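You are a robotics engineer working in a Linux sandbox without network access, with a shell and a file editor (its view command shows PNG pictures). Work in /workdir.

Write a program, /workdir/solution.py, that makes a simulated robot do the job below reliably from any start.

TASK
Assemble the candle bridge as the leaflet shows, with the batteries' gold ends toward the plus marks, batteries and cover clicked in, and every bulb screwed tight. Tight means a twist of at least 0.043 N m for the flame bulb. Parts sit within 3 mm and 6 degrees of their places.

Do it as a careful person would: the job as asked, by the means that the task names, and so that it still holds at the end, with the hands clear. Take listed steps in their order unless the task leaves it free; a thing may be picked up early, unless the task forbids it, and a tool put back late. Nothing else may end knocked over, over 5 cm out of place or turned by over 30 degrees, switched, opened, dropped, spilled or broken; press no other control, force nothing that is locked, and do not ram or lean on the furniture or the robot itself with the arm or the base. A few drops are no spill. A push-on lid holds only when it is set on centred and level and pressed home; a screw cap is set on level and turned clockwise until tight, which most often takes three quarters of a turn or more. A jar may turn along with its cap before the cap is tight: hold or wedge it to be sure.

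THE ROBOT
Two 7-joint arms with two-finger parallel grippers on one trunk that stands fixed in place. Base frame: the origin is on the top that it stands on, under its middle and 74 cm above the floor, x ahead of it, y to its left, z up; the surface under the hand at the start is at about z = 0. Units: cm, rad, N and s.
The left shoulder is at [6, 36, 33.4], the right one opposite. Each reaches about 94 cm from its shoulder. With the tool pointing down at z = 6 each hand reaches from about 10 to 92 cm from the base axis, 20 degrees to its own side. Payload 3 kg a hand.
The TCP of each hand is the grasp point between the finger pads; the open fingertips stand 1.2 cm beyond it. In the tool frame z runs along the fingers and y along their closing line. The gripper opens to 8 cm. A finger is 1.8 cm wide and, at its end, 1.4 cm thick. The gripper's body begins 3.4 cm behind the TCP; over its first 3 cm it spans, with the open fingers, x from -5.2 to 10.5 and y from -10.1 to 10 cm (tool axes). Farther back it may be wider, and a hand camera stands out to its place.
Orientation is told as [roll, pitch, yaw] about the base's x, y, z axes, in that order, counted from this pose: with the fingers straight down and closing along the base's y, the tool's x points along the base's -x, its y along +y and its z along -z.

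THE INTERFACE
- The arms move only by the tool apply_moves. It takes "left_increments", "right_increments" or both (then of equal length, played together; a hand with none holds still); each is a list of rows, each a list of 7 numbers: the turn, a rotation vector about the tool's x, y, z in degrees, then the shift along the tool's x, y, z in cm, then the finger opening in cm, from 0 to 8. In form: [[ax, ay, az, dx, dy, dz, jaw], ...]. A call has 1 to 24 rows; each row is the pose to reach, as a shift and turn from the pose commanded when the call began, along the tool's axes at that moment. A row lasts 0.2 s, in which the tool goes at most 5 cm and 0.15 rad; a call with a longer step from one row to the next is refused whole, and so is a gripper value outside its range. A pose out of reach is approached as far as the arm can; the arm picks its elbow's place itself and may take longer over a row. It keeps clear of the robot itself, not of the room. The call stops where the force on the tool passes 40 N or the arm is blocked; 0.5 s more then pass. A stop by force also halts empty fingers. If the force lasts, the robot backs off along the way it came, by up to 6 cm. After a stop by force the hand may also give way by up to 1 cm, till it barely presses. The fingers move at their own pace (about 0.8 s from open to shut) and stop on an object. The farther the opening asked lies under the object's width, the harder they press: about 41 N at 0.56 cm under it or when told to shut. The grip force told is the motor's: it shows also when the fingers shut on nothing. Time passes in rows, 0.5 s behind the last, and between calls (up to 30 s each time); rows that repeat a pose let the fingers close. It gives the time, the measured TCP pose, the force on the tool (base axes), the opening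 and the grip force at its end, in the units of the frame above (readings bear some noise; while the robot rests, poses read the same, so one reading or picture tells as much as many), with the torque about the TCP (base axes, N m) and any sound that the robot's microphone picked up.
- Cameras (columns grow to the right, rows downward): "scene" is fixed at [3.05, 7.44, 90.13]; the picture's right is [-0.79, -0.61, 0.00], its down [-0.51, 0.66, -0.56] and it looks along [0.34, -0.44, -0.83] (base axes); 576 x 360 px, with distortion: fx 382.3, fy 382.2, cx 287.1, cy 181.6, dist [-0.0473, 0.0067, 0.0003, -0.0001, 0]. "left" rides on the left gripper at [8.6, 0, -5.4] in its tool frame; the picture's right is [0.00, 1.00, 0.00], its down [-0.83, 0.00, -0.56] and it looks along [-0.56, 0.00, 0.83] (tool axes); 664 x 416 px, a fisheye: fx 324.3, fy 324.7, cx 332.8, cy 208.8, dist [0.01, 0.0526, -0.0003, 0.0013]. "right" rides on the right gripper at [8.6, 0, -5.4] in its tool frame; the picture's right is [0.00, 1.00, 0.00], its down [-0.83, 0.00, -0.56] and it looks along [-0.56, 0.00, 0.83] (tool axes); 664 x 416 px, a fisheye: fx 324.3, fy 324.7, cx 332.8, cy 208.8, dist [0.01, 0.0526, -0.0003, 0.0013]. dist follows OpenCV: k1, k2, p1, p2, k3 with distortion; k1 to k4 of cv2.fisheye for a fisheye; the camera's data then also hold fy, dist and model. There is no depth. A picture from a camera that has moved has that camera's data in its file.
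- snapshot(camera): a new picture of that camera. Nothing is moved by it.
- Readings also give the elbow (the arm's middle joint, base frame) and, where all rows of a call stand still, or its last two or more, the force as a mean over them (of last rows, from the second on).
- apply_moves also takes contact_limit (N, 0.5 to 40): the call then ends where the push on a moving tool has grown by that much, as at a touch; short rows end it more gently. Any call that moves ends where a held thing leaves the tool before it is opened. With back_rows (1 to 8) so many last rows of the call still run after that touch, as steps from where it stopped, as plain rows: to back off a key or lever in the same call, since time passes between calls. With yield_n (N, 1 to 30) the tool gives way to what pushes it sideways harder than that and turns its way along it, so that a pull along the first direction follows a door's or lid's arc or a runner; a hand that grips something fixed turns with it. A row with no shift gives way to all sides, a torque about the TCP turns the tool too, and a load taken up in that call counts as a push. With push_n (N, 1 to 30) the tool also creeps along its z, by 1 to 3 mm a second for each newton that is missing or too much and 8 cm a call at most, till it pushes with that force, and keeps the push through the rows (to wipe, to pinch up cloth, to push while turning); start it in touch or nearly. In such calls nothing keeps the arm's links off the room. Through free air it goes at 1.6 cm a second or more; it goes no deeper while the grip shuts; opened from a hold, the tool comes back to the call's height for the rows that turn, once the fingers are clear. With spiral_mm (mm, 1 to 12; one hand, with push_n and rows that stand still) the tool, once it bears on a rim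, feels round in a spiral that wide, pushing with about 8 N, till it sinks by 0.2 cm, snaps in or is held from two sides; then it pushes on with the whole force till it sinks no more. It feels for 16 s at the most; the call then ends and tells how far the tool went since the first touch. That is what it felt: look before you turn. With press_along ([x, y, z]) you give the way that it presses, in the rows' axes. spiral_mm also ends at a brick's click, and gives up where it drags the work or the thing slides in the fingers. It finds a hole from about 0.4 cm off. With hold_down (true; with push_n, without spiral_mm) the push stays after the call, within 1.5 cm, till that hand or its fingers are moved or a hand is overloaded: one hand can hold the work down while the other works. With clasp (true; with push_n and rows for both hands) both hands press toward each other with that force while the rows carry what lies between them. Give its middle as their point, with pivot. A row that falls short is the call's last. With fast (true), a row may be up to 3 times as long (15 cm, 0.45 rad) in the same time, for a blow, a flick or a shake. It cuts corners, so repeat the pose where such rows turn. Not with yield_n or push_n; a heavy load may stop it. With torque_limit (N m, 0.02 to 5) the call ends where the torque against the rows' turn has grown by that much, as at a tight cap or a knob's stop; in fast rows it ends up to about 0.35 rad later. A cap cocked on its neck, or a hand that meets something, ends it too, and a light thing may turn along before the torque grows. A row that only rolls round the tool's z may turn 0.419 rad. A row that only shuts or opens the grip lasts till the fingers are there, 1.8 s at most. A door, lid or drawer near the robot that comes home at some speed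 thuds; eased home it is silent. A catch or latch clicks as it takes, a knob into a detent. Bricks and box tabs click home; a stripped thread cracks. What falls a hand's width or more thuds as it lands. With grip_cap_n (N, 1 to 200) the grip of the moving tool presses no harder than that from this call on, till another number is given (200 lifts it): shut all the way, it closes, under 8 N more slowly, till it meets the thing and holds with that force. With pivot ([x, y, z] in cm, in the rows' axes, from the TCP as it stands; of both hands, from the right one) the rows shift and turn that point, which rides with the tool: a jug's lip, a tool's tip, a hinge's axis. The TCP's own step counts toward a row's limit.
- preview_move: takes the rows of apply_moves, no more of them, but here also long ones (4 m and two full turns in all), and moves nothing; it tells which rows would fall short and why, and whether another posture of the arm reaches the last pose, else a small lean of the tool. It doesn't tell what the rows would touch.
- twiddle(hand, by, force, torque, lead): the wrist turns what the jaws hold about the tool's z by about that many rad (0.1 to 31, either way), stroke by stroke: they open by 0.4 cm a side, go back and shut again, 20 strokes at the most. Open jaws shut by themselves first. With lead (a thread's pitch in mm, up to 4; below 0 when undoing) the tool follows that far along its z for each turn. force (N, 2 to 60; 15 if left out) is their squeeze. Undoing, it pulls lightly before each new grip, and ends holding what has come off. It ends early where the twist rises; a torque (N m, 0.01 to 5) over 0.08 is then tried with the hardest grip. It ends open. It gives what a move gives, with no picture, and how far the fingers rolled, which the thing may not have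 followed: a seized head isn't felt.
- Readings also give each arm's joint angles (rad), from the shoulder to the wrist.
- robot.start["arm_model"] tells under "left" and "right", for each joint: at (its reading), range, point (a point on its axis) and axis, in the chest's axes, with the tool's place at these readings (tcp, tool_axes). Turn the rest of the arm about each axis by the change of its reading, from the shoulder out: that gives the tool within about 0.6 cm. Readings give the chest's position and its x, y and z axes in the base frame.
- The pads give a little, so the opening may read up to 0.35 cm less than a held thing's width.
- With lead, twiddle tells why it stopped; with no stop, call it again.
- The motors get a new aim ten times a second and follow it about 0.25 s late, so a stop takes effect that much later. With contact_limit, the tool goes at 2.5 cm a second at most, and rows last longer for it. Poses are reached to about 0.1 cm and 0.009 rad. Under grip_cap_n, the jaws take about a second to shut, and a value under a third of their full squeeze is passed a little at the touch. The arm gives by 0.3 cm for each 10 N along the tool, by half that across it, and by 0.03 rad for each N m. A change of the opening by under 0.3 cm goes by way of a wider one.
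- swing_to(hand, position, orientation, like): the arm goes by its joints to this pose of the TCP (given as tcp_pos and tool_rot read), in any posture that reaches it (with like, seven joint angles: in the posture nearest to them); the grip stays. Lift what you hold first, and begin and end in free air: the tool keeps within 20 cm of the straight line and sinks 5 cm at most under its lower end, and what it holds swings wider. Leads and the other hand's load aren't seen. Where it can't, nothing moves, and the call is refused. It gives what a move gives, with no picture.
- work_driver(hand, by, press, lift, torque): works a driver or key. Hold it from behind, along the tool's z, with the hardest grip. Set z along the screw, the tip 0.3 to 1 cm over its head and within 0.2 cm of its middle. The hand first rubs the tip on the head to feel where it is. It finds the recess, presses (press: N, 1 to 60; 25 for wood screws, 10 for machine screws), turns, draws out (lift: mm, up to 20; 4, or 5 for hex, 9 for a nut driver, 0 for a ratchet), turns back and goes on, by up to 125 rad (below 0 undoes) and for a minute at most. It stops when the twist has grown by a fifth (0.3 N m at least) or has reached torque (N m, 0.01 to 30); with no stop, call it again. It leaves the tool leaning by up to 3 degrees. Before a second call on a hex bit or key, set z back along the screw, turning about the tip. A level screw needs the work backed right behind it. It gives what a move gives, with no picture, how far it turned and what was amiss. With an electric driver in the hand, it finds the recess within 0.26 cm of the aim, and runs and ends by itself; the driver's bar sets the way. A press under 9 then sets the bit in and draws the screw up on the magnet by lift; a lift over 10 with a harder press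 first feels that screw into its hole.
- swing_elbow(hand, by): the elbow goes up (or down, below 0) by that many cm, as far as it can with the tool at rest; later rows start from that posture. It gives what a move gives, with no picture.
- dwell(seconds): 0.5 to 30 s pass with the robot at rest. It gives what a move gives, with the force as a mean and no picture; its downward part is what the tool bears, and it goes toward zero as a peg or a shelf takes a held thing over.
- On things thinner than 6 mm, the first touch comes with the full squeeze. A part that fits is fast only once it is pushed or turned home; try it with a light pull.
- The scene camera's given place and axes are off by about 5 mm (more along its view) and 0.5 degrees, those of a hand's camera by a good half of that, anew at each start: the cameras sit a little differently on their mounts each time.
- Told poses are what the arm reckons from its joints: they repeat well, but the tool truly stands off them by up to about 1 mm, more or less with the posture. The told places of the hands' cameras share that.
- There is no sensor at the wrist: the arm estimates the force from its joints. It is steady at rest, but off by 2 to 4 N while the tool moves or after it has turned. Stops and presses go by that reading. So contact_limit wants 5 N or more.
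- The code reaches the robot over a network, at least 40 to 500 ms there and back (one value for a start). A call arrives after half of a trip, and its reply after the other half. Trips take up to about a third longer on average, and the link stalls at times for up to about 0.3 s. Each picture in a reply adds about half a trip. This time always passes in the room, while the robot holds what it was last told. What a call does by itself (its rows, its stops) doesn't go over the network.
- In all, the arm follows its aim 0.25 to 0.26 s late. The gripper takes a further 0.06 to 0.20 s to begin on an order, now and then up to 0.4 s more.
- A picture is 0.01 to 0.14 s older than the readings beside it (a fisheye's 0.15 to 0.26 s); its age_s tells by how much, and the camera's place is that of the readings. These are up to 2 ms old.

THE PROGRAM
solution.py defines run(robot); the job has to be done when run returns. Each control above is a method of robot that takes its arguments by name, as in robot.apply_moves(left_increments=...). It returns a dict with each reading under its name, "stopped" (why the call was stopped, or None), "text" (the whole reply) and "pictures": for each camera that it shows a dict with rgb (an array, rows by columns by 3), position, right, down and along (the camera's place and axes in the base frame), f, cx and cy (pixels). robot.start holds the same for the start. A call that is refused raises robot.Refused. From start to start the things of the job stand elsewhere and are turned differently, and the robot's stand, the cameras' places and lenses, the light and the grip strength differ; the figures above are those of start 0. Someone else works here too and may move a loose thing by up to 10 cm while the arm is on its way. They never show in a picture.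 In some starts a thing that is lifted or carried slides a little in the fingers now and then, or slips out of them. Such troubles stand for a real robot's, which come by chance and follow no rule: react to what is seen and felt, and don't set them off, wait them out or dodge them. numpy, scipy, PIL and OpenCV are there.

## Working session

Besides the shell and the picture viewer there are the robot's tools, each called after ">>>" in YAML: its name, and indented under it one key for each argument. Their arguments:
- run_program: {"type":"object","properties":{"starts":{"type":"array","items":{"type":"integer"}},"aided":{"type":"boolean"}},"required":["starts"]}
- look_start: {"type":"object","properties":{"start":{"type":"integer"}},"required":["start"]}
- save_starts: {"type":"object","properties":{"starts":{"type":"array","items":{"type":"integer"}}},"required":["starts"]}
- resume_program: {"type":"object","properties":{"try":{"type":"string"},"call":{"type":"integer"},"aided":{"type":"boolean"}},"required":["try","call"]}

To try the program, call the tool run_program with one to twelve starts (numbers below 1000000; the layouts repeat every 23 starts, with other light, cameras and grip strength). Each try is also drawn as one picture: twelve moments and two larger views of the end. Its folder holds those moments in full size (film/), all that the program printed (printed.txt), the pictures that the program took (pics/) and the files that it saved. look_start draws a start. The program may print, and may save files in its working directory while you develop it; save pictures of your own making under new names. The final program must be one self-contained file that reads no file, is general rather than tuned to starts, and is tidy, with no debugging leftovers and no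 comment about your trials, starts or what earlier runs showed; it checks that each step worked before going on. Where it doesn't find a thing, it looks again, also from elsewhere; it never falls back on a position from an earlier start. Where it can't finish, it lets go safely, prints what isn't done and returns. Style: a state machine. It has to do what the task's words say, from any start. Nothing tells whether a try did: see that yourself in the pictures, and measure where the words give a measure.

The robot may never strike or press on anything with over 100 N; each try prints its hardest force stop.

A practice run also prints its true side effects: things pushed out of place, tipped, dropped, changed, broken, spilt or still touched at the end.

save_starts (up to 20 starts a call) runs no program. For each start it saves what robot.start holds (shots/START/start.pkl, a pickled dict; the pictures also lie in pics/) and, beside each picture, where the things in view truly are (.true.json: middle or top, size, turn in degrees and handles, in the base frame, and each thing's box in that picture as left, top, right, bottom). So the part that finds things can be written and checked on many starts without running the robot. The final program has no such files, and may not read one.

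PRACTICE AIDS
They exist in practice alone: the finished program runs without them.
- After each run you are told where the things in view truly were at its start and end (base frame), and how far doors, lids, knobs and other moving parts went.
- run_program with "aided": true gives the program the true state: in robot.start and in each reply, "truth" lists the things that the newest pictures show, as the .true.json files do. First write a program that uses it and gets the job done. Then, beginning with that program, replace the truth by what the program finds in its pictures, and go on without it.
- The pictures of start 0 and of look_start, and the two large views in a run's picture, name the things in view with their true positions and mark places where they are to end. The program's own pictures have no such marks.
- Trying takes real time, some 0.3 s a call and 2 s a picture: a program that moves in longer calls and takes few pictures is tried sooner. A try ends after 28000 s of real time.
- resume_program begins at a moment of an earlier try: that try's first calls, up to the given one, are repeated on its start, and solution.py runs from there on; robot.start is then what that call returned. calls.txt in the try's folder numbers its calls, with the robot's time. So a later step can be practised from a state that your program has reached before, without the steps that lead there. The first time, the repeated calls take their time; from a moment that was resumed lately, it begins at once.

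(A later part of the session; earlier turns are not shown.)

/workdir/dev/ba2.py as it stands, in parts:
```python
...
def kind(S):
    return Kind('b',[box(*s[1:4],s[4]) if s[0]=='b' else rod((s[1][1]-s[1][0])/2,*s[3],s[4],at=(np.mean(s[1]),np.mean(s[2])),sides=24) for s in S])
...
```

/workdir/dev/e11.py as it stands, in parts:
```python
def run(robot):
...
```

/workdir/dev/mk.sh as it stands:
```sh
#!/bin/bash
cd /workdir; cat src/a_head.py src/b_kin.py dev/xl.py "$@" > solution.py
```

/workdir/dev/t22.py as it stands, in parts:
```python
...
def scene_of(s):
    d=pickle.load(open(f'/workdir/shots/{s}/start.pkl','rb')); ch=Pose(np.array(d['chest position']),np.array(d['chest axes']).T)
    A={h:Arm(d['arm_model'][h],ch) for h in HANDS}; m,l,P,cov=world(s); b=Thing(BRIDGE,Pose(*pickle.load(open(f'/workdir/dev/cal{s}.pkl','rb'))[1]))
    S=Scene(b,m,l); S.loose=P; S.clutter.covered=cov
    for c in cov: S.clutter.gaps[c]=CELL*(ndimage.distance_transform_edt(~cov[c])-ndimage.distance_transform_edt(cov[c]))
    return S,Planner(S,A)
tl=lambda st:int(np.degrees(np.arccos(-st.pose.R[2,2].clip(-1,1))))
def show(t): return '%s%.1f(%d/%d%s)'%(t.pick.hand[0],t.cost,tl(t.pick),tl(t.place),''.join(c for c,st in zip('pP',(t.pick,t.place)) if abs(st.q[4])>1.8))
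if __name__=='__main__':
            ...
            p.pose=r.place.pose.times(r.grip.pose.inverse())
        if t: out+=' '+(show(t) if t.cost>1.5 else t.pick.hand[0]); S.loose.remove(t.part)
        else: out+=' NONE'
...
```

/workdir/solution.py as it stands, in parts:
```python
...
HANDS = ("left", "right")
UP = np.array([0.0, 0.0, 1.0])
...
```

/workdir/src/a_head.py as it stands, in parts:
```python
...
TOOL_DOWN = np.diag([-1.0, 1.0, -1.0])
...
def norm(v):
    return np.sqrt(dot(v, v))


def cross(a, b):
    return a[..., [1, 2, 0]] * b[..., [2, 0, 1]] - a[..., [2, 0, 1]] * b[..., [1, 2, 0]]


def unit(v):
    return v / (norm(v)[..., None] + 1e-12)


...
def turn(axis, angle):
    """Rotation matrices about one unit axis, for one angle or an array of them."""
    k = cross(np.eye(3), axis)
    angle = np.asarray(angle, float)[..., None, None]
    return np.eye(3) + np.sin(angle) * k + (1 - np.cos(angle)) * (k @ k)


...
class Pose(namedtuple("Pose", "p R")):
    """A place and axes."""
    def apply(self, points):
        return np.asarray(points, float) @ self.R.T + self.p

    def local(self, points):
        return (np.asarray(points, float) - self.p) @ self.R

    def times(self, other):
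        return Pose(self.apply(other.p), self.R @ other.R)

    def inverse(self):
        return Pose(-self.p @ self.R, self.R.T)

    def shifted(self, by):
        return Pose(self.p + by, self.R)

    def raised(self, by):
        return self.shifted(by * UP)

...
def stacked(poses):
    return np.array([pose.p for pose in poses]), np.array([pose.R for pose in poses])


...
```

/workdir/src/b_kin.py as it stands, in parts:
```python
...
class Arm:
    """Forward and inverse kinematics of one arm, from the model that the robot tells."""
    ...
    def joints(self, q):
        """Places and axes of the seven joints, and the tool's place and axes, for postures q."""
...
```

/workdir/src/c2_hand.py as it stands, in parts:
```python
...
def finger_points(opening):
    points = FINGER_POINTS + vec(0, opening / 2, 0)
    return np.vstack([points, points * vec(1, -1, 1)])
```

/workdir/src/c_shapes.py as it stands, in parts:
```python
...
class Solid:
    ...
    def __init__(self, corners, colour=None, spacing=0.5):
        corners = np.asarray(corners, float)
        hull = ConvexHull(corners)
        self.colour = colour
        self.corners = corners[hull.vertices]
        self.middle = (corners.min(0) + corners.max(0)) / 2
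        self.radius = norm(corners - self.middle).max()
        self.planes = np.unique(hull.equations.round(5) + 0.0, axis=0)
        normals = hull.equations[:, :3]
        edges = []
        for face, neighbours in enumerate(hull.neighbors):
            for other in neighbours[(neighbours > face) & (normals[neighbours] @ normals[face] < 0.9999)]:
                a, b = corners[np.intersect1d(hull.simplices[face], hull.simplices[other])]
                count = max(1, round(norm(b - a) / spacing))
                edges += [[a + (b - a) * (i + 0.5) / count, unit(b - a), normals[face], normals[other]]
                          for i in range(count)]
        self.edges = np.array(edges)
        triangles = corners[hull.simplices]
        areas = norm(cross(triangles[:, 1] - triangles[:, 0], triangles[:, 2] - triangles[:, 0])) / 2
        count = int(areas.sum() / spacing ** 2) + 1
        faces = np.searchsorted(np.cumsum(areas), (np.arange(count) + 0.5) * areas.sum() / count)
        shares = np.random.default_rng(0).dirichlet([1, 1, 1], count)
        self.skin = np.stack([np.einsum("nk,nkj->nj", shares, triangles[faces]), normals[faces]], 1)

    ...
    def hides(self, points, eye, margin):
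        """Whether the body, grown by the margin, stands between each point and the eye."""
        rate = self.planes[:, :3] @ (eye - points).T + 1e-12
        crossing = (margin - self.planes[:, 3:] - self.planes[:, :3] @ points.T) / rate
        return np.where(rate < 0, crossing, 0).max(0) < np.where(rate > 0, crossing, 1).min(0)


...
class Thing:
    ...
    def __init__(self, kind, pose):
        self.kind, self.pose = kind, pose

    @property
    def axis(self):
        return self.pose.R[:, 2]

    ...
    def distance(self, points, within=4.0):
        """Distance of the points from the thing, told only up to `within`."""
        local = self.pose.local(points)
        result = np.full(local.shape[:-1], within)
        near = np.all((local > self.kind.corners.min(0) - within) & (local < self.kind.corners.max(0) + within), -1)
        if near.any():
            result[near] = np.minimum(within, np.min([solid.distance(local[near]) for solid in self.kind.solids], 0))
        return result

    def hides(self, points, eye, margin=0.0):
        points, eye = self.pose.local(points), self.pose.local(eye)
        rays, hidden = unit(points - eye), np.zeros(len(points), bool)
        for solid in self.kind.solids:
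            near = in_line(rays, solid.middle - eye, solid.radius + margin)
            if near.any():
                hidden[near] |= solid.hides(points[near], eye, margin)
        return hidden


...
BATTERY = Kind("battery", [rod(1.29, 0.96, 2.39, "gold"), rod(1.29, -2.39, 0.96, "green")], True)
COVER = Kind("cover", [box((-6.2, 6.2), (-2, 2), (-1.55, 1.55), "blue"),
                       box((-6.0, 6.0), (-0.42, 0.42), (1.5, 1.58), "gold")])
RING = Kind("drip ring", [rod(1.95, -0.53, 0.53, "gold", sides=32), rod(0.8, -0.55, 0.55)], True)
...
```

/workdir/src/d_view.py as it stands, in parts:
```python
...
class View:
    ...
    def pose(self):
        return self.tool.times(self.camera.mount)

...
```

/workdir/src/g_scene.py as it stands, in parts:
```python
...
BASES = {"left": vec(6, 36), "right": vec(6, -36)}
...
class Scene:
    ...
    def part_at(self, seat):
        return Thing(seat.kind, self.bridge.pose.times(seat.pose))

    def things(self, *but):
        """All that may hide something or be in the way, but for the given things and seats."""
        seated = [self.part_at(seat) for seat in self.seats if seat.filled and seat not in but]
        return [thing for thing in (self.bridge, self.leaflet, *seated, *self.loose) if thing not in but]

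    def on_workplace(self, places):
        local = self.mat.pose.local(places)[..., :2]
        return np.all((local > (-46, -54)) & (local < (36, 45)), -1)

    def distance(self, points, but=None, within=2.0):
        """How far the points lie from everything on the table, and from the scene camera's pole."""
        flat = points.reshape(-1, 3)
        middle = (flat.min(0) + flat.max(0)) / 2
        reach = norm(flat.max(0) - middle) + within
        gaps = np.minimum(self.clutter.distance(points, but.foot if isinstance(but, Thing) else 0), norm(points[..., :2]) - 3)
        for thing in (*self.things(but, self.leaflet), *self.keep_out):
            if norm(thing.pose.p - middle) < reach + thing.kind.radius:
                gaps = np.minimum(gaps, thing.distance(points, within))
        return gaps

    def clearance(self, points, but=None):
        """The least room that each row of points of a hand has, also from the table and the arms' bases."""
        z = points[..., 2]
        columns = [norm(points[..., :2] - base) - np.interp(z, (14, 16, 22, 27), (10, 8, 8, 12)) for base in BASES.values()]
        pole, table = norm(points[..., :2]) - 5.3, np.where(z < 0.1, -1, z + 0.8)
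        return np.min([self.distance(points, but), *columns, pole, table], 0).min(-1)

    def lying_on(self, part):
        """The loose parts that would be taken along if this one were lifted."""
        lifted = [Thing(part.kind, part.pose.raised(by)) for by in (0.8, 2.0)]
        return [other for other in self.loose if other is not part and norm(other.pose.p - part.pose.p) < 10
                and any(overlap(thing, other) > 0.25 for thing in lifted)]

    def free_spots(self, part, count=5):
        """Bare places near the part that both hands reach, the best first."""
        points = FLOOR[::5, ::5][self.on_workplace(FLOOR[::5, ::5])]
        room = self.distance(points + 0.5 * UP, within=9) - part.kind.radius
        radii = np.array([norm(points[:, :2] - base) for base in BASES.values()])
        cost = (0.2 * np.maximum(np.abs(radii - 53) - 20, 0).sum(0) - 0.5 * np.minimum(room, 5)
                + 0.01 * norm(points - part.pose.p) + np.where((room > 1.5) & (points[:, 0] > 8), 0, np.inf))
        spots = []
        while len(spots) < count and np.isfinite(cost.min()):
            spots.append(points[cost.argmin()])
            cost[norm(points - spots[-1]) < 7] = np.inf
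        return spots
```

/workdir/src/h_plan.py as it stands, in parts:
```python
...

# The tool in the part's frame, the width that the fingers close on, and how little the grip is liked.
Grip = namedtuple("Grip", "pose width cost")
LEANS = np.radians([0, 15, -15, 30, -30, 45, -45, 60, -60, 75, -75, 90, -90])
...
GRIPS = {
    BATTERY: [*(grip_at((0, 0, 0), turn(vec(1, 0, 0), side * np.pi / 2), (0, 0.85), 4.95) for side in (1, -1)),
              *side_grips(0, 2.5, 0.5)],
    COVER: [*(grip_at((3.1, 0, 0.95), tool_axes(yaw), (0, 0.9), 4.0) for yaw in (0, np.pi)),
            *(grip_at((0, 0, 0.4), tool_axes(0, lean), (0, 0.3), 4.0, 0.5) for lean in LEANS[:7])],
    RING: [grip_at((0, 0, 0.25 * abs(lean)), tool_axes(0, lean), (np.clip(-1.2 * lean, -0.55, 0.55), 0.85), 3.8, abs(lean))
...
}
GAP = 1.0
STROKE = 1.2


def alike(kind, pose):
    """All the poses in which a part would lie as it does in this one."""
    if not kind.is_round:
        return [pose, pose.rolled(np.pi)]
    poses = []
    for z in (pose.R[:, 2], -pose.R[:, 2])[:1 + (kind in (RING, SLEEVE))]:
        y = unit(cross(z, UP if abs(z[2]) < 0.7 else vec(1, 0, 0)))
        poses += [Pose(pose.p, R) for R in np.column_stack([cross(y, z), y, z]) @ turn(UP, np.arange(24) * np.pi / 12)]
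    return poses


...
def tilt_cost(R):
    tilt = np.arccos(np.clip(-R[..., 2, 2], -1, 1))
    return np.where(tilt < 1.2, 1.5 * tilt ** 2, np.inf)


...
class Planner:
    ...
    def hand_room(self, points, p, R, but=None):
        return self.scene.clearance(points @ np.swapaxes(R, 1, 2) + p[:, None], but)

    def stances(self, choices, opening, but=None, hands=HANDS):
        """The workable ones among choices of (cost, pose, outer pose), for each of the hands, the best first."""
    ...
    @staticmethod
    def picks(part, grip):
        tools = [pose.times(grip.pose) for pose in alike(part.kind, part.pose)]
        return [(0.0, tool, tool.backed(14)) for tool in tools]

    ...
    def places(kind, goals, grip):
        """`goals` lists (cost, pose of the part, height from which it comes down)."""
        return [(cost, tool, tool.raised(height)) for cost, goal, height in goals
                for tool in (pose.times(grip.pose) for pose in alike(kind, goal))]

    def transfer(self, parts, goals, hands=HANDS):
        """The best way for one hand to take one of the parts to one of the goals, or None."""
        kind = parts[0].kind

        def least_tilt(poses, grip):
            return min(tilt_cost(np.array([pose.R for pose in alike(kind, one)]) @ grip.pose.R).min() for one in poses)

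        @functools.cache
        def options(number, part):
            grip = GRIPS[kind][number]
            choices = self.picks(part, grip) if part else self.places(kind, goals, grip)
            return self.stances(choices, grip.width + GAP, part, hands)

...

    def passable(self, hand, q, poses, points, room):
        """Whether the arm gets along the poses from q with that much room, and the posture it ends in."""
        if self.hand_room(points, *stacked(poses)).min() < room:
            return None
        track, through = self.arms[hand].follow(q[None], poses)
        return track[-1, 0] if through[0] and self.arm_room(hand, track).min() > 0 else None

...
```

```bash
cd /workdir; export OMP_NUM_THREADS=1 OPENBLAS_NUM_THREADS=1; cat > dev/t23.py <<'E'
__name__='x'; exec(open('/workdir/dev/t22.py').read())
def worst(pose,pts,but=None):
    P=pose.apply(pts); c=S.clearance(P[:,None],but); i=c.argmin(); return float(c[i].round(2)),pts[i].round(1)
S,Pl=scene_of(20); S.seats[0].filled=True
p=[p for p in S.loose if p.kind is BATTERY and p.pose.p[0]<50][0]; print(S.mat.pose.local(p.pose.p),p.axis, S.free_spots(p))
for g in GRIPS[BATTERY][:2]:
    for _,t,_ in Pl.picks(p,g):
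        if t.R[2,2]<-.8: print(t.R[:,0].round(2),worst(t,finger_points(6),p),worst(t,PALM_POINTS,p))
import cProfile,pstats
S,Pl=scene_of(0); seat=S.seats[9]; goal=S.part_at(seat).pose; goals=[(0.25*i,goal.raised(d),seat.entry-d+7) for i,d in enumerate(seat.drops)]
cProfile.run('t=Pl.transfer([p for p in S.loose if p.kind is SLEEVE and abs(p.axis[2])<.5],goals)','/tmp/pr'); pstats.Stats('/tmp/pr').sort_stats('cumtime').print_stats(16)
E
python dev/t23.py | cut -c1-150 | grep -v '^$'
```

```text
[  8.567 -11.971   1.3  ] [ 0.843 -0.538  0.   ] [array([10., -4.,  0.]), array([8., 6., 0.]), array([46.,  6.,  0.]), array([46., 14.,  0.]), array([
[ 0.47  0.73 -0.5 ] (1.35, array([ 0.9, -4.4,  1.2])) (-0.71, array([ 2. , 10.1, -3.4]))
[ 0.52  0.81 -0.26] (1.53, array([ 0.9, -4.4,  1.2])) (-0.07, array([  0.8, -10.1,  -3.4]))
[ 0.54  0.84 -0.  ] (1.75, array([ 0.9, -4.4,  1.2])) (-0.21, array([ -2. , -10.1, -10.3]))
[0.52 0.81 0.26] (1.53, array([-0.9, -4.4,  1.2])) (-0.8, array([-2. , -8.9, -3.4]))
[0.47 0.73 0.5 ] (1.29, array([-1. , -5.7, -3.4])) (-1.36, array([ -1.6, -10.1,  -3.4]))
[-0.47 -0.73  0.5 ] (1.35, array([-0.9,  4.4,  1.2])) (-0.45, array([ -1.6, -10.1,  -3.4]))
[-0.52 -0.81  0.26] (1.53, array([-0.9,  4.4,  1.2])) (-0.09, array([ 0.8, 10.1, -3.4]))
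[-0.54 -0.84  0.  ] (1.75, array([-0.9,  4.4,  1.2])) (-0.21, array([ 2. , 10.1, -7.6]))
[-0.52 -0.81 -0.26] (1.53, array([0.9, 4.4, 1.2])) (-0.8, array([ 2. , 10.1, -3.4]))
[-0.47 -0.73 -0.5 ] (1.29, array([ 1. ,  5.7, -3.4])) (-1.11, array([ 0.8, 10.1, -3.4]))
Wed Dec 23 06:55:08 2026    /tmp/pr
         437268 function calls in 4.711 seconds
   Ordered by: cumulative time
   List reduced from 214 to 16 due to restriction <16>
   ncalls  tottime  percall  cumtime  percall filename:lineno(function)
        1    0.000    0.000    4.732    4.732 {built-in method builtins.exec}
        1    0.001    0.001    4.732    4.732 <string>:1(<module>)
        1    0.001    0.001    4.731    4.731 /workdir/src/h_plan.py:127(transfer)
       80    0.001    0.000    4.457    0.056 /workdir/src/h_plan.py:134(options)
       80    0.023    0.000    4.322    0.054 /workdir/src/h_plan.py:91(stances)
      131    0.039    0.000    3.092    0.024 /workdir/src/h_plan.py:88(hand_room)
      204    0.049    0.000    3.074    0.015 /workdir/src/g_scene.py:56(distance)
      131    0.058    0.000    3.052    0.023 /workdir/src/g_scene.py:67(clearance)
     1761    0.933    0.001    2.662    0.002 /workdir/src/c_shapes.py:102(distance)
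     3943    1.051    0.000    1.239    0.000 /workdir/src/c_shapes.py:32(distance)
       66    0.004    0.000    0.921    0.014 /workdir/src/h_plan.py:77(postures)
       66    0.155    0.002    0.821    0.012 /workdir/src/b_kin.py:48(postures)
    13795    0.657    0.000    0.657    0.000 {method 'reduce' of 'numpy.ufunc' objects}
     3235    0.304    0.000    0.402    0.000 /workdir/src/a_head.py:46(turn)
     6112    0.012    0.000    0.301    0.000 {method 'max' of 'numpy.ndarray' objects}
```

```bash
cd /workdir; export OMP_NUM_THREADS=1 OPENBLAS_NUM_THREADS=1; python - <<'E'
def sub(p,*pairs):
    s=open(p).read()
    for a,b in pairs:
        assert a in s,(p,a); s=s.replace(a,b)
    open(p,'w').write(s)
open('dev/ed.py','w').write('''def sub(p,*pairs):
    p='/workdir/src/'+p; s=open(p).read()
    for a,b in pairs:
        assert s.count(a)==1,(p,s.count(a),a); s=s.replace(a,b)
    open(p,'w').write(s)
def between(p,a,b,new):
    p='/workdir/src/'+p; s=open(p).read(); i=s.index(a); j=s.index(b,i) if b else len(s)
    open(p,'w').write(s[:i]+new+s[j:])
''')
exec(open('dev/ed.py').read())
between('c_shapes.py','        local = self.pose.local(points)\n        result','    def hides(self, points, eye, margin=0.0)','''        local = self.pose.R.T @ (points - self.pose.p).T
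        result = np.full(len(points), within, float)
        for solid in self.kind.solids:
            near = np.flatnonzero((np.abs(local - solid.middle[:, None]) < solid.half[:, None] + within).all(0))
            result[near] = np.minimum(result[near], solid.distance(local[:, near].T))
        return result

''')
sub('c_shapes.py',("        self.middle = (corners.min(0) + corners.max(0)) / 2\n","        self.middle, self.half = (corners.min(0) + corners.max(0)) / 2, np.ptp(corners, axis=0) / 2\n"))
between('g_scene.py','        flat = points.reshape(-1, 3)','    def clearance','''        flat = points.reshape(-1, 3)
        x, y, z = np.ascontiguousarray(flat.T)
        gaps = np.minimum(self.clutter.distance(flat, but.foot if isinstance(but, Thing) else 0), np.hypot(x, y) - 3)
        for thing in (*self.things(but, self.leaflet), *self.keep_out):
            corners = thing.pose.apply(thing.kind.corners)
            low, high = corners.min(0) - within, corners.max(0) + within
            near = np.flatnonzero((x > low[0]) & (x < high[0]) & (y > low[1]) & (y < high[1]) & (z < high[2]))
            if len(near):
                gaps[near] = np.minimum(gaps[near], thing.distance(flat[near], within))
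        return np.minimum(gaps, within).reshape(points.shape[:-1])

''')
between('g_scene.py','    def free_spots',None,'''    def free_spots(self, part, count=8):
        """Bare places near the part that both hands reach, the best first."""
        points = FLOOR[::5, ::5][self.on_workplace(FLOOR[::5, ::5])]
        floor, above = (self.distance(points + z * UP, within=11) for z in (0.5, 6))
        radii = np.array([norm(points[:, :2] - base) for base in BASES.values()])
        cost = (0.15 * np.maximum(np.abs(radii - 53) - 20, 0).sum(0) - 0.4 * np.minimum(floor, 6) - 0.2 * above
                + 0.01 * norm(points - part.pose.p) + np.where((floor > part.kind.radius + 0.5) & (points[:, 0] > 12), 0, np.inf))
        spots = []
        while len(spots) < count and np.isfinite(cost.min()):
            spots.append(points[cost.argmin()])
            cost[norm(points - spots[-1]) < 7] = np.inf
        return spots
''')
sub('h_plan.py',('''# The tool in the part's frame, the width that the fingers close on, and how little the grip is liked.
Grip = namedtuple("Grip", "pose width cost")''','''# The tool in the part's frame, the width that the fingers close on, how little the grip is liked, and how far
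# to one side the hand stands where room is short; the closing fingers then draw the part to their middle.
Grip = namedtuple("Grip", "pose width cost aside", defaults=[0.0])'''),
('''GAP = 1.0
''','''for flat in (GRIPS[RING], GRIPS[BATTERY]):
    flat += [grip._replace(cost=grip.cost + 1.5, aside=aside) for grip in flat if grip.width > 3 for aside in (1.0, -1.0)]
GAP = 1.0
'''),
("def alike(kind, pose):","def alike(kind, pose, spins=24):"),("np.arange(24) * np.pi / 12","np.arange(spins) * 2 * np.pi / spins"),
('''    def picks(part, grip):
        tools = [pose.times(grip.pose) for pose in alike(part.kind, part.pose)]
''','''    def picks(part, grip, spins):
        tool = grip.pose.shifted(grip.aside * grip.pose.R[:, 1])
        tools = [pose.times(tool) for pose in alike(part.kind, part.pose, spins)]
'''),
("def transfer(self, parts, goals, hands=HANDS):","def transfer(self, parts, goals, hands=HANDS, spins=24):"),
('''            choices = self.picks(part, grip) if part else self.places(kind, goals, grip)
            return self.stances(choices, grip.width + GAP, part, hands)''','''            if part:
                return self.stances(self.picks(part, grip, spins), grip.width + GAP + 2 * abs(grip.aside), part, hands)
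            return self.stances(self.places(kind, goals, grip), grip.width + GAP, None, hands)'''),
('''    def passable(self''','''    def seat_goals(self, seat):
        pose = self.scene.part_at(seat).pose
        return [(0.25 * rank, pose.raised(drop), seat.entry - drop + 7) for rank, drop in enumerate(seat.drops)]

    @staticmethod
    def spot_goals(kind, spot):
        axes = LYING if kind is BATTERY else np.eye(3)
        place = spot - (kind.corners @ axes[2]).min() * UP
        yaws = np.arange(6) * np.pi / 6 if kind in (BATTERY, COVER) else [0.0]
        return [(0.0, Pose(place, turn(UP, yaw) @ axes), 9) for yaw in yaws]

    def set_aside(self, part, onward):
        """A transfer of the part to a free spot, from which it can go on to the goals `onward`, if there are any."""
        for spot in self.scene.free_spots(part):
            goals = self.spot_goals(part.kind, spot)
            transfer = self.transfer([part], goals) or self.transfer([part], goals, spins=72)
            if transfer:
                before, part.pose = part.pose, transfer.place.pose.times(transfer.grip.pose.inverse())
                goes_on = not onward or self.transfer([part], onward)
                part.pose = before
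                if goes_on:
                    return transfer

    def next_transfer(self, seat):
        """The transfer that fills the seat, else one that prepares that; and the seat, or None for the latter."""
        parts = [part for part in self.scene.loose if part.kind is seat.kind]
        free = [part for part in parts if not self.scene.lying_on(part)]
        goals = self.seat_goals(seat)
        direct = free and self.transfer(free, goals)
        if direct and (direct.cost < 7 or direct.part.set_aside):
            return direct, seat
        near = sorted((other for other in self.scene.loose for part in parts if other is not part
                       and (other in self.scene.lying_on(part) or part in free and norm(other.pose.p - part.pose.p) < 11)),
                      key=lambda other: min(norm(other.pose.p - part.pose.p) for part in parts if part is not other))
        for part in (*free, *([] if direct else near)):
            transfer = part.set_aside < 2 and self.set_aside(part, part in free and goals)
            if transfer:
                return transfer, None
        return direct, seat

    def passable(self'''))
sub('c_shapes.py',("        self.kind, self.pose = kind, pose\n","        self.kind, self.pose = kind, pose\n        self.set_aside = 0\n"))
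s=open('dev/t22.py').read(); i=s.index("        goal=S.part_at"); j=s.index("        if t: out")
s=s[:i]+'''        while True:
            t,to=Pl.next_transfer(seat)
            if to or not t: break
            out+=' [%s %s]'%(t.part.kind.name[:3],show(t)); t.part.pose=t.place.pose.times(t.grip.pose.inverse()); t.part.set_aside+=1
'''+s[j:]
s=s.replace("''.join(c for c,st","'~'*bool(t.grip.aside)+''.join(c for c,st").replace("t.cost>1.5","t.cost>2")
open('dev/t22.py','w').write(s)
E
(timeout 560 python dev/t22.py 20 0 1 2 3 4 6 7 8 9 10 11 > v/o1.txt 2>&1 &  timeout 560 python dev/t22.py 18 5 12 13 14 15 16 17 19 21 22 > v/o2.txt 2>&1; wait); cat v/o1.txt v/o2.txt
```

```text
20 32s 18  |bat r l3.9(15/33) |cov l |dri r r r l [sle r1.1(29/29)] r |sle r r r r l |bul l l l l r
0 53s 36  |bat r3.4(15/45) r3.4(15/33) |cov r2.3(0/0) |dri l r l r l |sle l r2.2(45/45) l2.5(30/60) r3.0(30/60) NONE |bul r2.3(30/30) r r r r
1 15s 10  |bat r r |cov [cov r2.5(30/29)] l |dri l r l r l |sle l r l r l2.9(30/59) |bul l r l l l
2 17s 6  |bat r l |cov l |dri r l l r l |sle r l r r2.2(45/45) l2.6(30/59) |bul r l r l r
3 20s 16  |bat l r2.0(0/0) |cov [cov r1.2(15/14)] r |dri l r r l r3.4(29/30~) |sle l l l r l2.5(45/45) |bul l r l r l
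4 62s 24  |bat l3.0(15/0) [bat r6.1(45/45p)] r |cov [cov l2.8(29/29)] r |dri l l r2.1(15/15) [sle r1.0(29/29)] r [sle r0.7(14/14)] r2.4(30/30) |sle r l r l r |bul r l l l r
6 35s 52  |bat l5.3(15/0~) [bat r0.6(15/0)] l |cov [cov r3.2(45/45)] l2.1(0/0) |dri r2.9(14/14) l r2.6(15/14) l r3.2(29/29) |sle r2.5(15/14) l r r r |bul r2.0(14/14) l l l r
7 29s 1  |bat r r |cov l |dri r r l r l |sle r r r r NONE |bul r r l l l
8 30s 32  |bat l2.9(15/0) [bat r0.9(0/30)] l2.9(30/0) |cov [cov r3.9(45/45)] l |dri l l l r l2.5(15/15) |sle l l l l l2.7(30/59) |bul l l r r r
9 13s 2  |bat r r2.3(30/0) |cov l2.1(0/0) |dri l r l r l |sle l r l r l2.2(44/45) |bul l r l r r
10 30s 9  |bat r NONE |cov [cov r1.3(15/14)] l |dri r l l l l |sle l l l l r |bul r l l r l
11 108s 9  |bat r [bul r2.9(30/29)] NONE |cov r |dri r r l r [sle l0.4(15/14)] l |sle r l l r r |bul r l r r NONE
18 78s 137  |bat NONE NONE |cov NONE |dri r r2.3(29/30) r3.2(45/45) [dri l1.1(15/14)] r [sle r0.0(0/0)] r |sle r r r r r2.6(45/45) |bul r r r r r
5 42s 42  |bat l NONE |cov NONE |dri l r l r r4.0(30/30~) |sle l r l r r2.9(45/45) |bul l r r r r2.8(29/30)
12 66s 78  |bat [bat r0.4(15/0)] l [bat r0.7(15/0)] l2.0(0/0) |cov NONE |dri l l l l3.0(30/30) NONE |sle l l l l l |bul l l l r r3.6(59/59)
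13 20s 3  |bat l [bat r1.9(0/0)] r2.2(15/0) |cov NONE |dri l r r l3.5(29/30~) [sle l1.9(43/29)] r |sle l l r l r |bul r l r l r
14 45s 34  |bat [bat r1.0(15/15)] r [bat r4.0(30/30)] r2.7(15/0) |cov l2.4(0/0) |dri l l r l [sle r0.1(0/0)] r |sle r l r l2.6(30/59) r2.8(30/59) |bul r l l r r
15 22s 17  |bat r r |cov l |dri r r r r l2.6(30/29) |sle r l l l [sle r3.3(30/59)] r |bul r l r l l
16 86s 83  |bat l r3.3(13/30) |cov [cov r0.0(0/0)] l |dri r2.2(29/29) l l2.3(29/29) l4.6(29/29~) [sle l0.3(14/14)] l2.1(15/14) |sle [sle r0.0(0/0)] l l l l NONE |bul l r r2.0(30/29) r r2.2(44/44)
17 16s 1  |bat r [bat r4.4(55/45)] l |cov [cov r4.5(45/45)] l |dri r r l l r |sle l l l r r2.4(28/59) |bul r l r r r
19 41s 5  |bat r r |cov l |dri r r l l [sle r0.3(15/14)] r |sle r l r r r |bul r l l r l
21 22s 10  |bat r [bat r1.6(17/15)] l |cov l |dri r l r r2.1(29/30) l4.7(30/30~) |sle r l r r l2.5(30/59) |bul r l r l r
22 27s 8  |bat l3.1(0/0~) NONE |cov [cov r0.1(0/0)] l |dri l r l l l |sle l r l l l |bul l l r r l
```

```bash
cd /workdir; export OMP_NUM_THREADS=1 OPENBLAS_NUM_THREADS=1; cat > dev/t23.py <<'E'
__name__='x'; exec(open('/workdir/dev/t22.py').read())
def blame(pose,pts,but):
    P=pose.apply(pts); c=S.clearance(P[:,None],but); i=c.argmin(); w=[t.kind.name for t in (*S.things(but,S.leaflet),*S.keep_out) if abs(t.distance(P[i:i+1])[0]-c[i])<1e-6]
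    return '%.2f %s %s'%(c[i],w or ('z%.1f'%P[i,2]),pts[i].round(0))
def diag(choices,but):
    best=[]
    for g in GRIPS[kind]:
        ch=[c for c in choices(g) if np.isfinite(tilt_cost(c[1].R))]
        if not ch: continue
        pts=np.vstack([finger_points(g.width+1+2*abs(g.aside)*bool(but)),PALM_POINTS]); room=Pl.hand_room(pts,*stacked([c[1] for c in ch]),but); i=room.argmax()
        st=Pl.stances(ch,g.width+1+2*abs(g.aside)*bool(but),but); ok=[h for h in HANDS if Pl.best([s for s in st if s.hand==h])]
        best.append((room[i],GRIPS[kind].index(g) if 0 else len(best),(room>.05).sum(),len(st),ok,int(np.degrees(np.arccos(-ch[i][1].R[2,2]))),blame(ch[i][1],pts,but)))
    for b in sorted(best,key=lambda b:-b[0])[:3]: print('     ',*b[1:])
    print('      ok:',{h:[b[1] for b in best if h in b[4]] for h in HANDS})
for a in sys.argv[1:]:
    s,k=map(int,a.split(':')); S,Pl=scene_of(s); seat=S.seats[k]; kind=seat.kind
    for x in S.seats[:k]: x.filled=True
    S.loose=[p for p in S.loose if any(x.kind is p.kind for x in S.seats[k:])]
    print(a,seat.name,'radii',[int(norm(S.part_at(seat).pose.p[:2]-b)) for b in BASES.values()]); 
    if not any(Pl.best(Pl.stances(Pl.places(kind,Pl.seat_goals(seat),g),g.width+1)) for g in GRIPS[kind][:2]): diag(lambda g:Pl.places(kind,Pl.seat_goals(seat),g),None)
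    for p in S.loose:
        if p.kind is kind and not Pl.transfer([p],Pl.seat_goals(seat)):
            print('   part',S.mat.pose.local(p.pose.p).round(1),p.axis.round(1),[int(norm(p.pose.p[:2]-b)) for b in BASES.values()]); diag(lambda g:Pl.picks(p,g,72),p)
E
(python dev/t23.py 0:12 7:12 10:1 11:1 11:17 22:1 16:12 > v/o1.txt 2>&1 & python dev/t23.py 18:0 18:2 5:1 5:2 12:2 12:7 13:2 > v/o2.txt 2>&1; wait); cat v/o1.txt v/o2.txt
```

```text
0:12 sleeve at +0 cm radii [83, 28]
   part [27.3 29.3  1.1] [0.6 0.8 0. ] [80, 61]
      11 3 3 [] 15 1.24 ['leaflet'] [ -2.  10. -10.]
      12 4 6 ['left', 'right'] 5 1.19 z0.4 [1. 3. 1.]
      13 4 5 ['left', 'right'] 5 1.11 ['surroundings'] [ 2. 10. -3.]
      ok: {'left': [12, 13, 26, 27], 'right': [10, 12, 13, 26, 27]}
7:12 sleeve at +0 cm radii [37, 41]
   part [-26.3   9.1   1.1] [-1.  -0.2  0. ] [26, 46]
      10 3 2 [] 15 1.03 z0.2 [1. 3. 1.]
      11 3 3 [] 15 0.98 ['bridge'] [ 2. 10. -3.]
      13 5 6 ['right'] 10 0.93 z0.1 [-1. -3.  1.]
      ok: {'left': [], 'right': [12, 13]}
10:1 battery at +3 cm radii [54, 33]
   part [ 25.2 -24.9   1.3] [-1.  -0.2  0. ] [89, 57]
      16 4 4 [] 20 0.83 ['leaflet'] [-5. -1. -4.]
      0 0 0 [] 15 -0.00 ['surroundings'] [  2. -10. -10.]
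      19 0 0 [] 45 -0.48 ['battery'] [-5. -1. -4.]
      ok: {'left': [], 'right': []}
11:1 battery at +3 cm radii [43, 43]
   part [-10.9 -32.9   1.1] [-0.7 -0.7 -0. ] [70, 21]
      15 5 10 [] 2 1.47 z0.7 [-1.  3.  1.]
      13 3 6 [] 17 1.33 z0.5 [-1.  3.  1.]
      14 5 5 [] 10 0.92 z0.1 [ 1. -3.  1.]
      ok: {'left': [], 'right': []}
11:17 bulb at +0 cm radii [45, 50]
   part [ -8.3 -28.9   1.2] [ 0.1 -1.  -0.1] [67, 24]
      12 5 10 ['left'] 6 1.45 z0.6 [1. 1. 1.]
      13 5 10 ['left'] 6 1.45 z0.6 [-1.  3.  1.]
      10 3 6 [] 21 1.31 z0.5 [1. 1. 1.]
      ok: {'left': [12, 13], 'right': []}
22:1 battery at +3 cm radii [71, 24]
   part [-23.1 -21.1   1.3] [-0.7  0.7  0. ] [85, 16]
      15 5 5 [] 5 1.15 z8.8 [-5. -2. -7.]
      13 0 0 [] 17 -0.51 z7.4 [-5. -2. -7.]
      7 0 0 [] 68 -1.00 z-0.2 [-1.  2. -1.]
      ok: {'left': [], 'right': []}
16:12 sleeve at +0 cm radii [68, 18]
   part [-22.5   5.5   2.9] [-0. -0.  1.] [59, 15]
      2 2 4 [] 14 0.43 ['sleeve'] [ 7.  2. -4.]
      11 1 0 [] 59 0.37 z8.4 [ 2. 10. -3.]
      0 2 4 [] 0 0.36 z9.7 [-2. 10. -5.]
      ok: {'left': [], 'right': []}
/workdir/dev/t23.py:12: RuntimeWarning: invalid value encountered in arccos
  best.append((room[i],GRIPS[kind].index(g) if 0 else len(best),(room>.05).sum(),len(st),ok,int(np.degrees(np.arccos(-ch[i][1].R[2,2]))),blame(ch[i][1],pts,but)))
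18:0 battery at -3 cm radii [91, 24]
      1 6 6 [] 0 1.10 ['bridge'] [-1.  3.  1.]
      18 6 6 [] 0 1.10 ['bridge'] [-1.  3.  1.]
      19 6 6 [] 0 1.10 ['bridge'] [-1.  3.  1.]
      ok: {'left': [], 'right': []}
   part [ 14.7 -42.2   1.3] [-1.   0.1  0. ] [134, 71]
      19 16 11 ['right'] 0 1.75 z1.0 [-1.  5.  1.]
      1 17 12 ['right'] 0 1.75 z1.0 [-1.  4.  1.]
      16 15 14 ['right'] 0 1.75 z1.0 [ 1. -5.  1.]
      ok: {'left': [], 'right': [0, 1, 11, 12, 13, 14, 15, 16, 17, 18, 19]}
   part [ -5.3 -29.    1.3] [0.8 0.6 0. ] [116, 49]
      14 5 5 ['right'] 0 1.60 z2.6 [ 1. -3. -1.]
      15 5 5 ['right'] 0 1.60 z2.6 [-1.  3. -1.]
      13 5 5 ['right'] 15 1.22 z0.4 [-1. -3.  1.]
      ok: {'left': [], 'right': [0, 1, 11, 12, 13, 14, 15, 16, 17, 18, 19]}
18:2 cover at +0 cm radii [91, 22]
      0 4 4 [] 0 0.25 ['bridge'] [-2.  7. -3.]
      1 4 4 [] 0 0.23 ['bridge'] [ 2. -7. -5.]
      2 0 0 [] 0 -0.39 ['bridge'] [-0. -7. -3.]
      ok: {'left': [], 'right': []}
   part [-12.  -37.8   1.6] [0. 0. 1.] [123, 54]
Traceback (most recent call last):
  File "/workdir/dev/t23.py", line 23, in <module>
    print('   part',S.mat.pose.local(p.pose.p).round(1),p.axis.round(1),[int(norm(p.pose.p[:2]-b)) for b in BASES.values()]); diag(lambda g:Pl.picks(p,g,72),p)
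                                                                                                                              ~~~~^^^^^^^^^^^^^^^^^^^^^^^^^^^^^
  File "/workdir/dev/t23.py", line 12, in diag
    best.append((room[i],GRIPS[kind].index(g) if 0 else len(best),(room>.05).sum(),len(st),ok,int(np.degrees(np.arccos(-ch[i][1].R[2,2]))),blame(ch[i][1],pts,but)))
                                                                                              ~~~^^^^^^^^^^^^^^^^^^^^^^^^^^^^^^^^^^^^^^^^^
ValueError: cannot convert float NaN to integer
```

```bash
cd /workdir
cat > dev/e12.py <<'E'
def run(robot):
    d=robot.start; ch=Pose(np.array(d['chest position']),np.array(d['chest axes']).T)
    A={h:Arm(d['arm_model'][h],ch) for h in HANDS}; st={'t':0,'q':{h:np.array(d[h+'_joint angles']) for h in HANDS}}
    def sw(h,q,tag=''):
        q=np.array(q,float); _,_,p,R=A[h].joints(q); q0=st['q'][h]
        P=A[h].joints(np.linspace(q0,q,30))[2]; u=unit(P[-1]-P[0]); dev=norm(cross(P-P[0],u)).max(); sink=min(P[0,2],P[-1,2])-P[:,2].min()
        pre=f'{tag} p={p.round(0)} dq={np.abs(q-q0).max():.2f} path={norm(np.diff(P,axis=0)).sum():.0f} dev={dev:.0f} sink={sink:.1f}'
        try: r=robot.swing_to(hand=h,position=p.tolist(),orientation=Rotation.from_matrix(R@TOOL_DOWN).as_euler('xyz').tolist(),like=q.tolist())
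        except robot.Refused as e: print(pre,'REFUSED',str(e)[:200]); return
        st['q'][h]=np.array(r[h+'_joint angles']); print(pre,f"dt={r['clock']-st['t']:.1f} qerr={np.abs(st['q'][h]-q).max():.3f} perr={norm(r[h+'_tcp_pos']-p):.2f}",r['stopped'] or ''); st['t']=r['clock']
    sw('left',[1.2,-.3,0,2.1,0,1.3,0],'park')
    h='right'
    sw(h,[0,-.3,0,2.1,0,1.3,0],'a')
    sw(h,[.1,-.3,0,2.1,0,1.3,0],'small')
    sw(h,[.6,-.3,0,2.1,0,1.3,0],'half')
    sw(h,[-.6,-.3,0,2.1,0,1.3,0],'1.2')
    sw(h,[-.6,-.3,0,2.1,0,1.3,-3],'q7')
    sw(h,[-1.6,-.1,0,1.9,0,1.3,-1],'b')
    sw(h,[.7,-.1,0,1.9,0,1.3,-1],'big arc')
    sw(h,[-1.2,-.1,0,2.1,0,.2,-1],'c')
    sw(h,[-1.2,-.1,0,2.1,2.6,-.3,-3.4],'flip')
    sw(h,[-1.2,.1,0,2.7,2.6,-.4,-3.4],'down')
    sw(h,[-1.2,.35,0,2.9,2.6,-.2,-3.4],'down')
    sw(h,[-1.2,-.1,0,2.1,0,1.1,-1],'back')
    sw(h,[-.2,-.3,-1.2,2.1,-.3,1.1,-1],'elbow')
    sw(h,[-1.2,-.3,0,2.1,0,.2,-1],'d')
    sw(h,[-1.2,-.3,0,2.1,0,2.4,-1],'sink')
E
dev/mk.sh dev/e12.py
```

```text
(no output)
```

>>> run_program:
  starts: [20]

```text
start 20: the program ran to its end; ended at 40 s after 16 calls; force stops 0; side effects: none; picture: runs/016_start20/film.png
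truly, at the start (base frame, cm): candle bridge middle [33.3, -0.1, 7.4], turned -95.0 degrees; drip ring middle [22.1, 38.8, 0.6], turned -163.0 degrees; candle sleeve middle [20.0, 40.8, 2.9], turned 65.0 degrees; drip ring middle [21.3, 17.0, 0.6], turned 3.0 degrees; candle sleeve middle [25.8, 40.0, 2.9], turned 0.0 degrees; drip ring middle [46.8, -1.6, 0.6], turned 148.0 degrees; candle sleeve middle [17.3, 2.6, 2.9], turned -104.0 degrees; drip ring middle [32.2, 35.7, 0.6], turned -150.0 degrees; candle sleeve middle [15.8, 8.8, 2.9], turned 81.0 degrees; drip ring middle [43.8, 32.3, 0.6], turned -14.0 degrees; candle sleeve middle [22.6, 9.2, 2.9], turned 5.0 degrees; flame bulb middle [9.8, -13.0, 2.6], turned 119.0 degrees; flame bulb middle [57.1, -21.6, 2.6], turned -135.0 degrees; flame bulb middle [23.3, -30.0, 2.6], turned -172.0 degrees; flame bulb middle [12.5, -19.9, 2.6], turned -150.0 degrees; flame bulb middle [19.9, -9.7, 2.6], turned -39.0 degrees
truly, at the end (base frame, cm): candle bridge middle [33.3, -0.1, 7.4], turned -95.0 degrees; drip ring middle [22.1, 38.8, 0.6], turned -163.0 degrees; candle sleeve middle [20.0, 40.8, 2.9], turned 65.0 degrees; drip ring middle [21.3, 17.0, 0.6], turned 3.0 degrees; candle sleeve middle [25.8, 40.0, 2.9], turned 0.0 degrees; drip ring middle [46.8, -1.6, 0.6], turned 148.0 degrees; candle sleeve middle [17.3, 2.6, 2.9], turned -104.0 degrees; drip ring middle [32.2, 35.7, 0.6], turned -150.0 degrees; candle sleeve middle [15.8, 8.8, 2.9], turned 81.0 degrees; drip ring middle [43.8, 32.3, 0.6], turned -14.0 degrees; candle sleeve middle [22.6, 9.2, 2.9], turned 5.0 degrees; flame bulb middle [9.8, -13.0, 2.6], turned 119.0 degrees; flame bulb middle [57.1, -21.6, 2.6], turned -135.0 degrees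; flame bulb middle [23.3, -30.0, 2.6], turned -172.0 degrees; flame bulb middle [12.5, -19.9, 2.6], turned -150.0 degrees; flame bulb middle [19.9, -9.7, 2.6], turned -39.0 degrees
park p=[23. -8. 45.] dq=1.12 path=52 dev=7 sink=0.0 dt=2.8 qerr=0.023 perr=0.06 
a p=[ 53. -36.  45.] dq=0.34 path=22 dev=1 sink=0.0 dt=2.1 qerr=0.006 perr=0.14 
small p=[ 53. -31.  45.] dq=0.10 path=5 dev=0 sink=0.0 dt=1.7 qerr=0.003 perr=0.05 
half p=[45. -9. 45.] dq=0.50 path=24 dev=1 sink=0.0 REFUSED it found no way there; nothing moved
1.2 p=[ 45. -63.  45.] dq=0.70 path=33 dev=3 sink=0.0 dt=2.7 qerr=0.015 perr=0.06 
q7 p=[ 45. -63.  45.] dq=3.01 path=0 dev=0 sink=0.0 dt=5.6 qerr=0.054 perr=0.06 
b p=[  4. -90.  45.] dq=1.98 path=51 dev=6 sink=0.0 dt=3.6 qerr=0.111 perr=0.08 
big arc p=[47. -1. 45.] dq=2.19 path=124 dev=32 sink=0.0 REFUSED it found no way there; nothing moved
c p=[ 30. -97.  52.] dq=1.11 path=29 dev=4 sink=0.0 dt=2.3 qerr=0.036 perr=0.05 
flip p=[ 19. -89.  39.] dq=2.60 path=28 dev=8 sink=0.0 dt=4.2 qerr=0.107 perr=0.04 
down p=[  7. -62.  11.] dq=0.59 path=42 dev=4 sink=0.0 dt=1.9 qerr=0.016 perr=0.03 
down p=[  3. -47.   4.] dq=0.25 path=16 dev=1 sink=0.0 REFUSED it found no way there; nothing moved
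back p=[ 25. -85.  37.] dq=2.59 path=54 dev=11 sink=0.0 dt=4.4 qerr=0.083 perr=0.03 
elbow p=[ 11. -89.  37.] dq=1.28 path=17 dev=4 sink=0.0 dt=2.7 qerr=0.022 perr=0.04 
d p=[ 28. -92.  65.] dq=1.18 path=34 dev=3 sink=0.0 dt=2.6 qerr=0.041 perr=0.03 
sink p=[ 15. -58.  48.] dq=2.20 path=49 dev=12 sink=4.6 dt=3.7 qerr=0.039 perr=0.07
```

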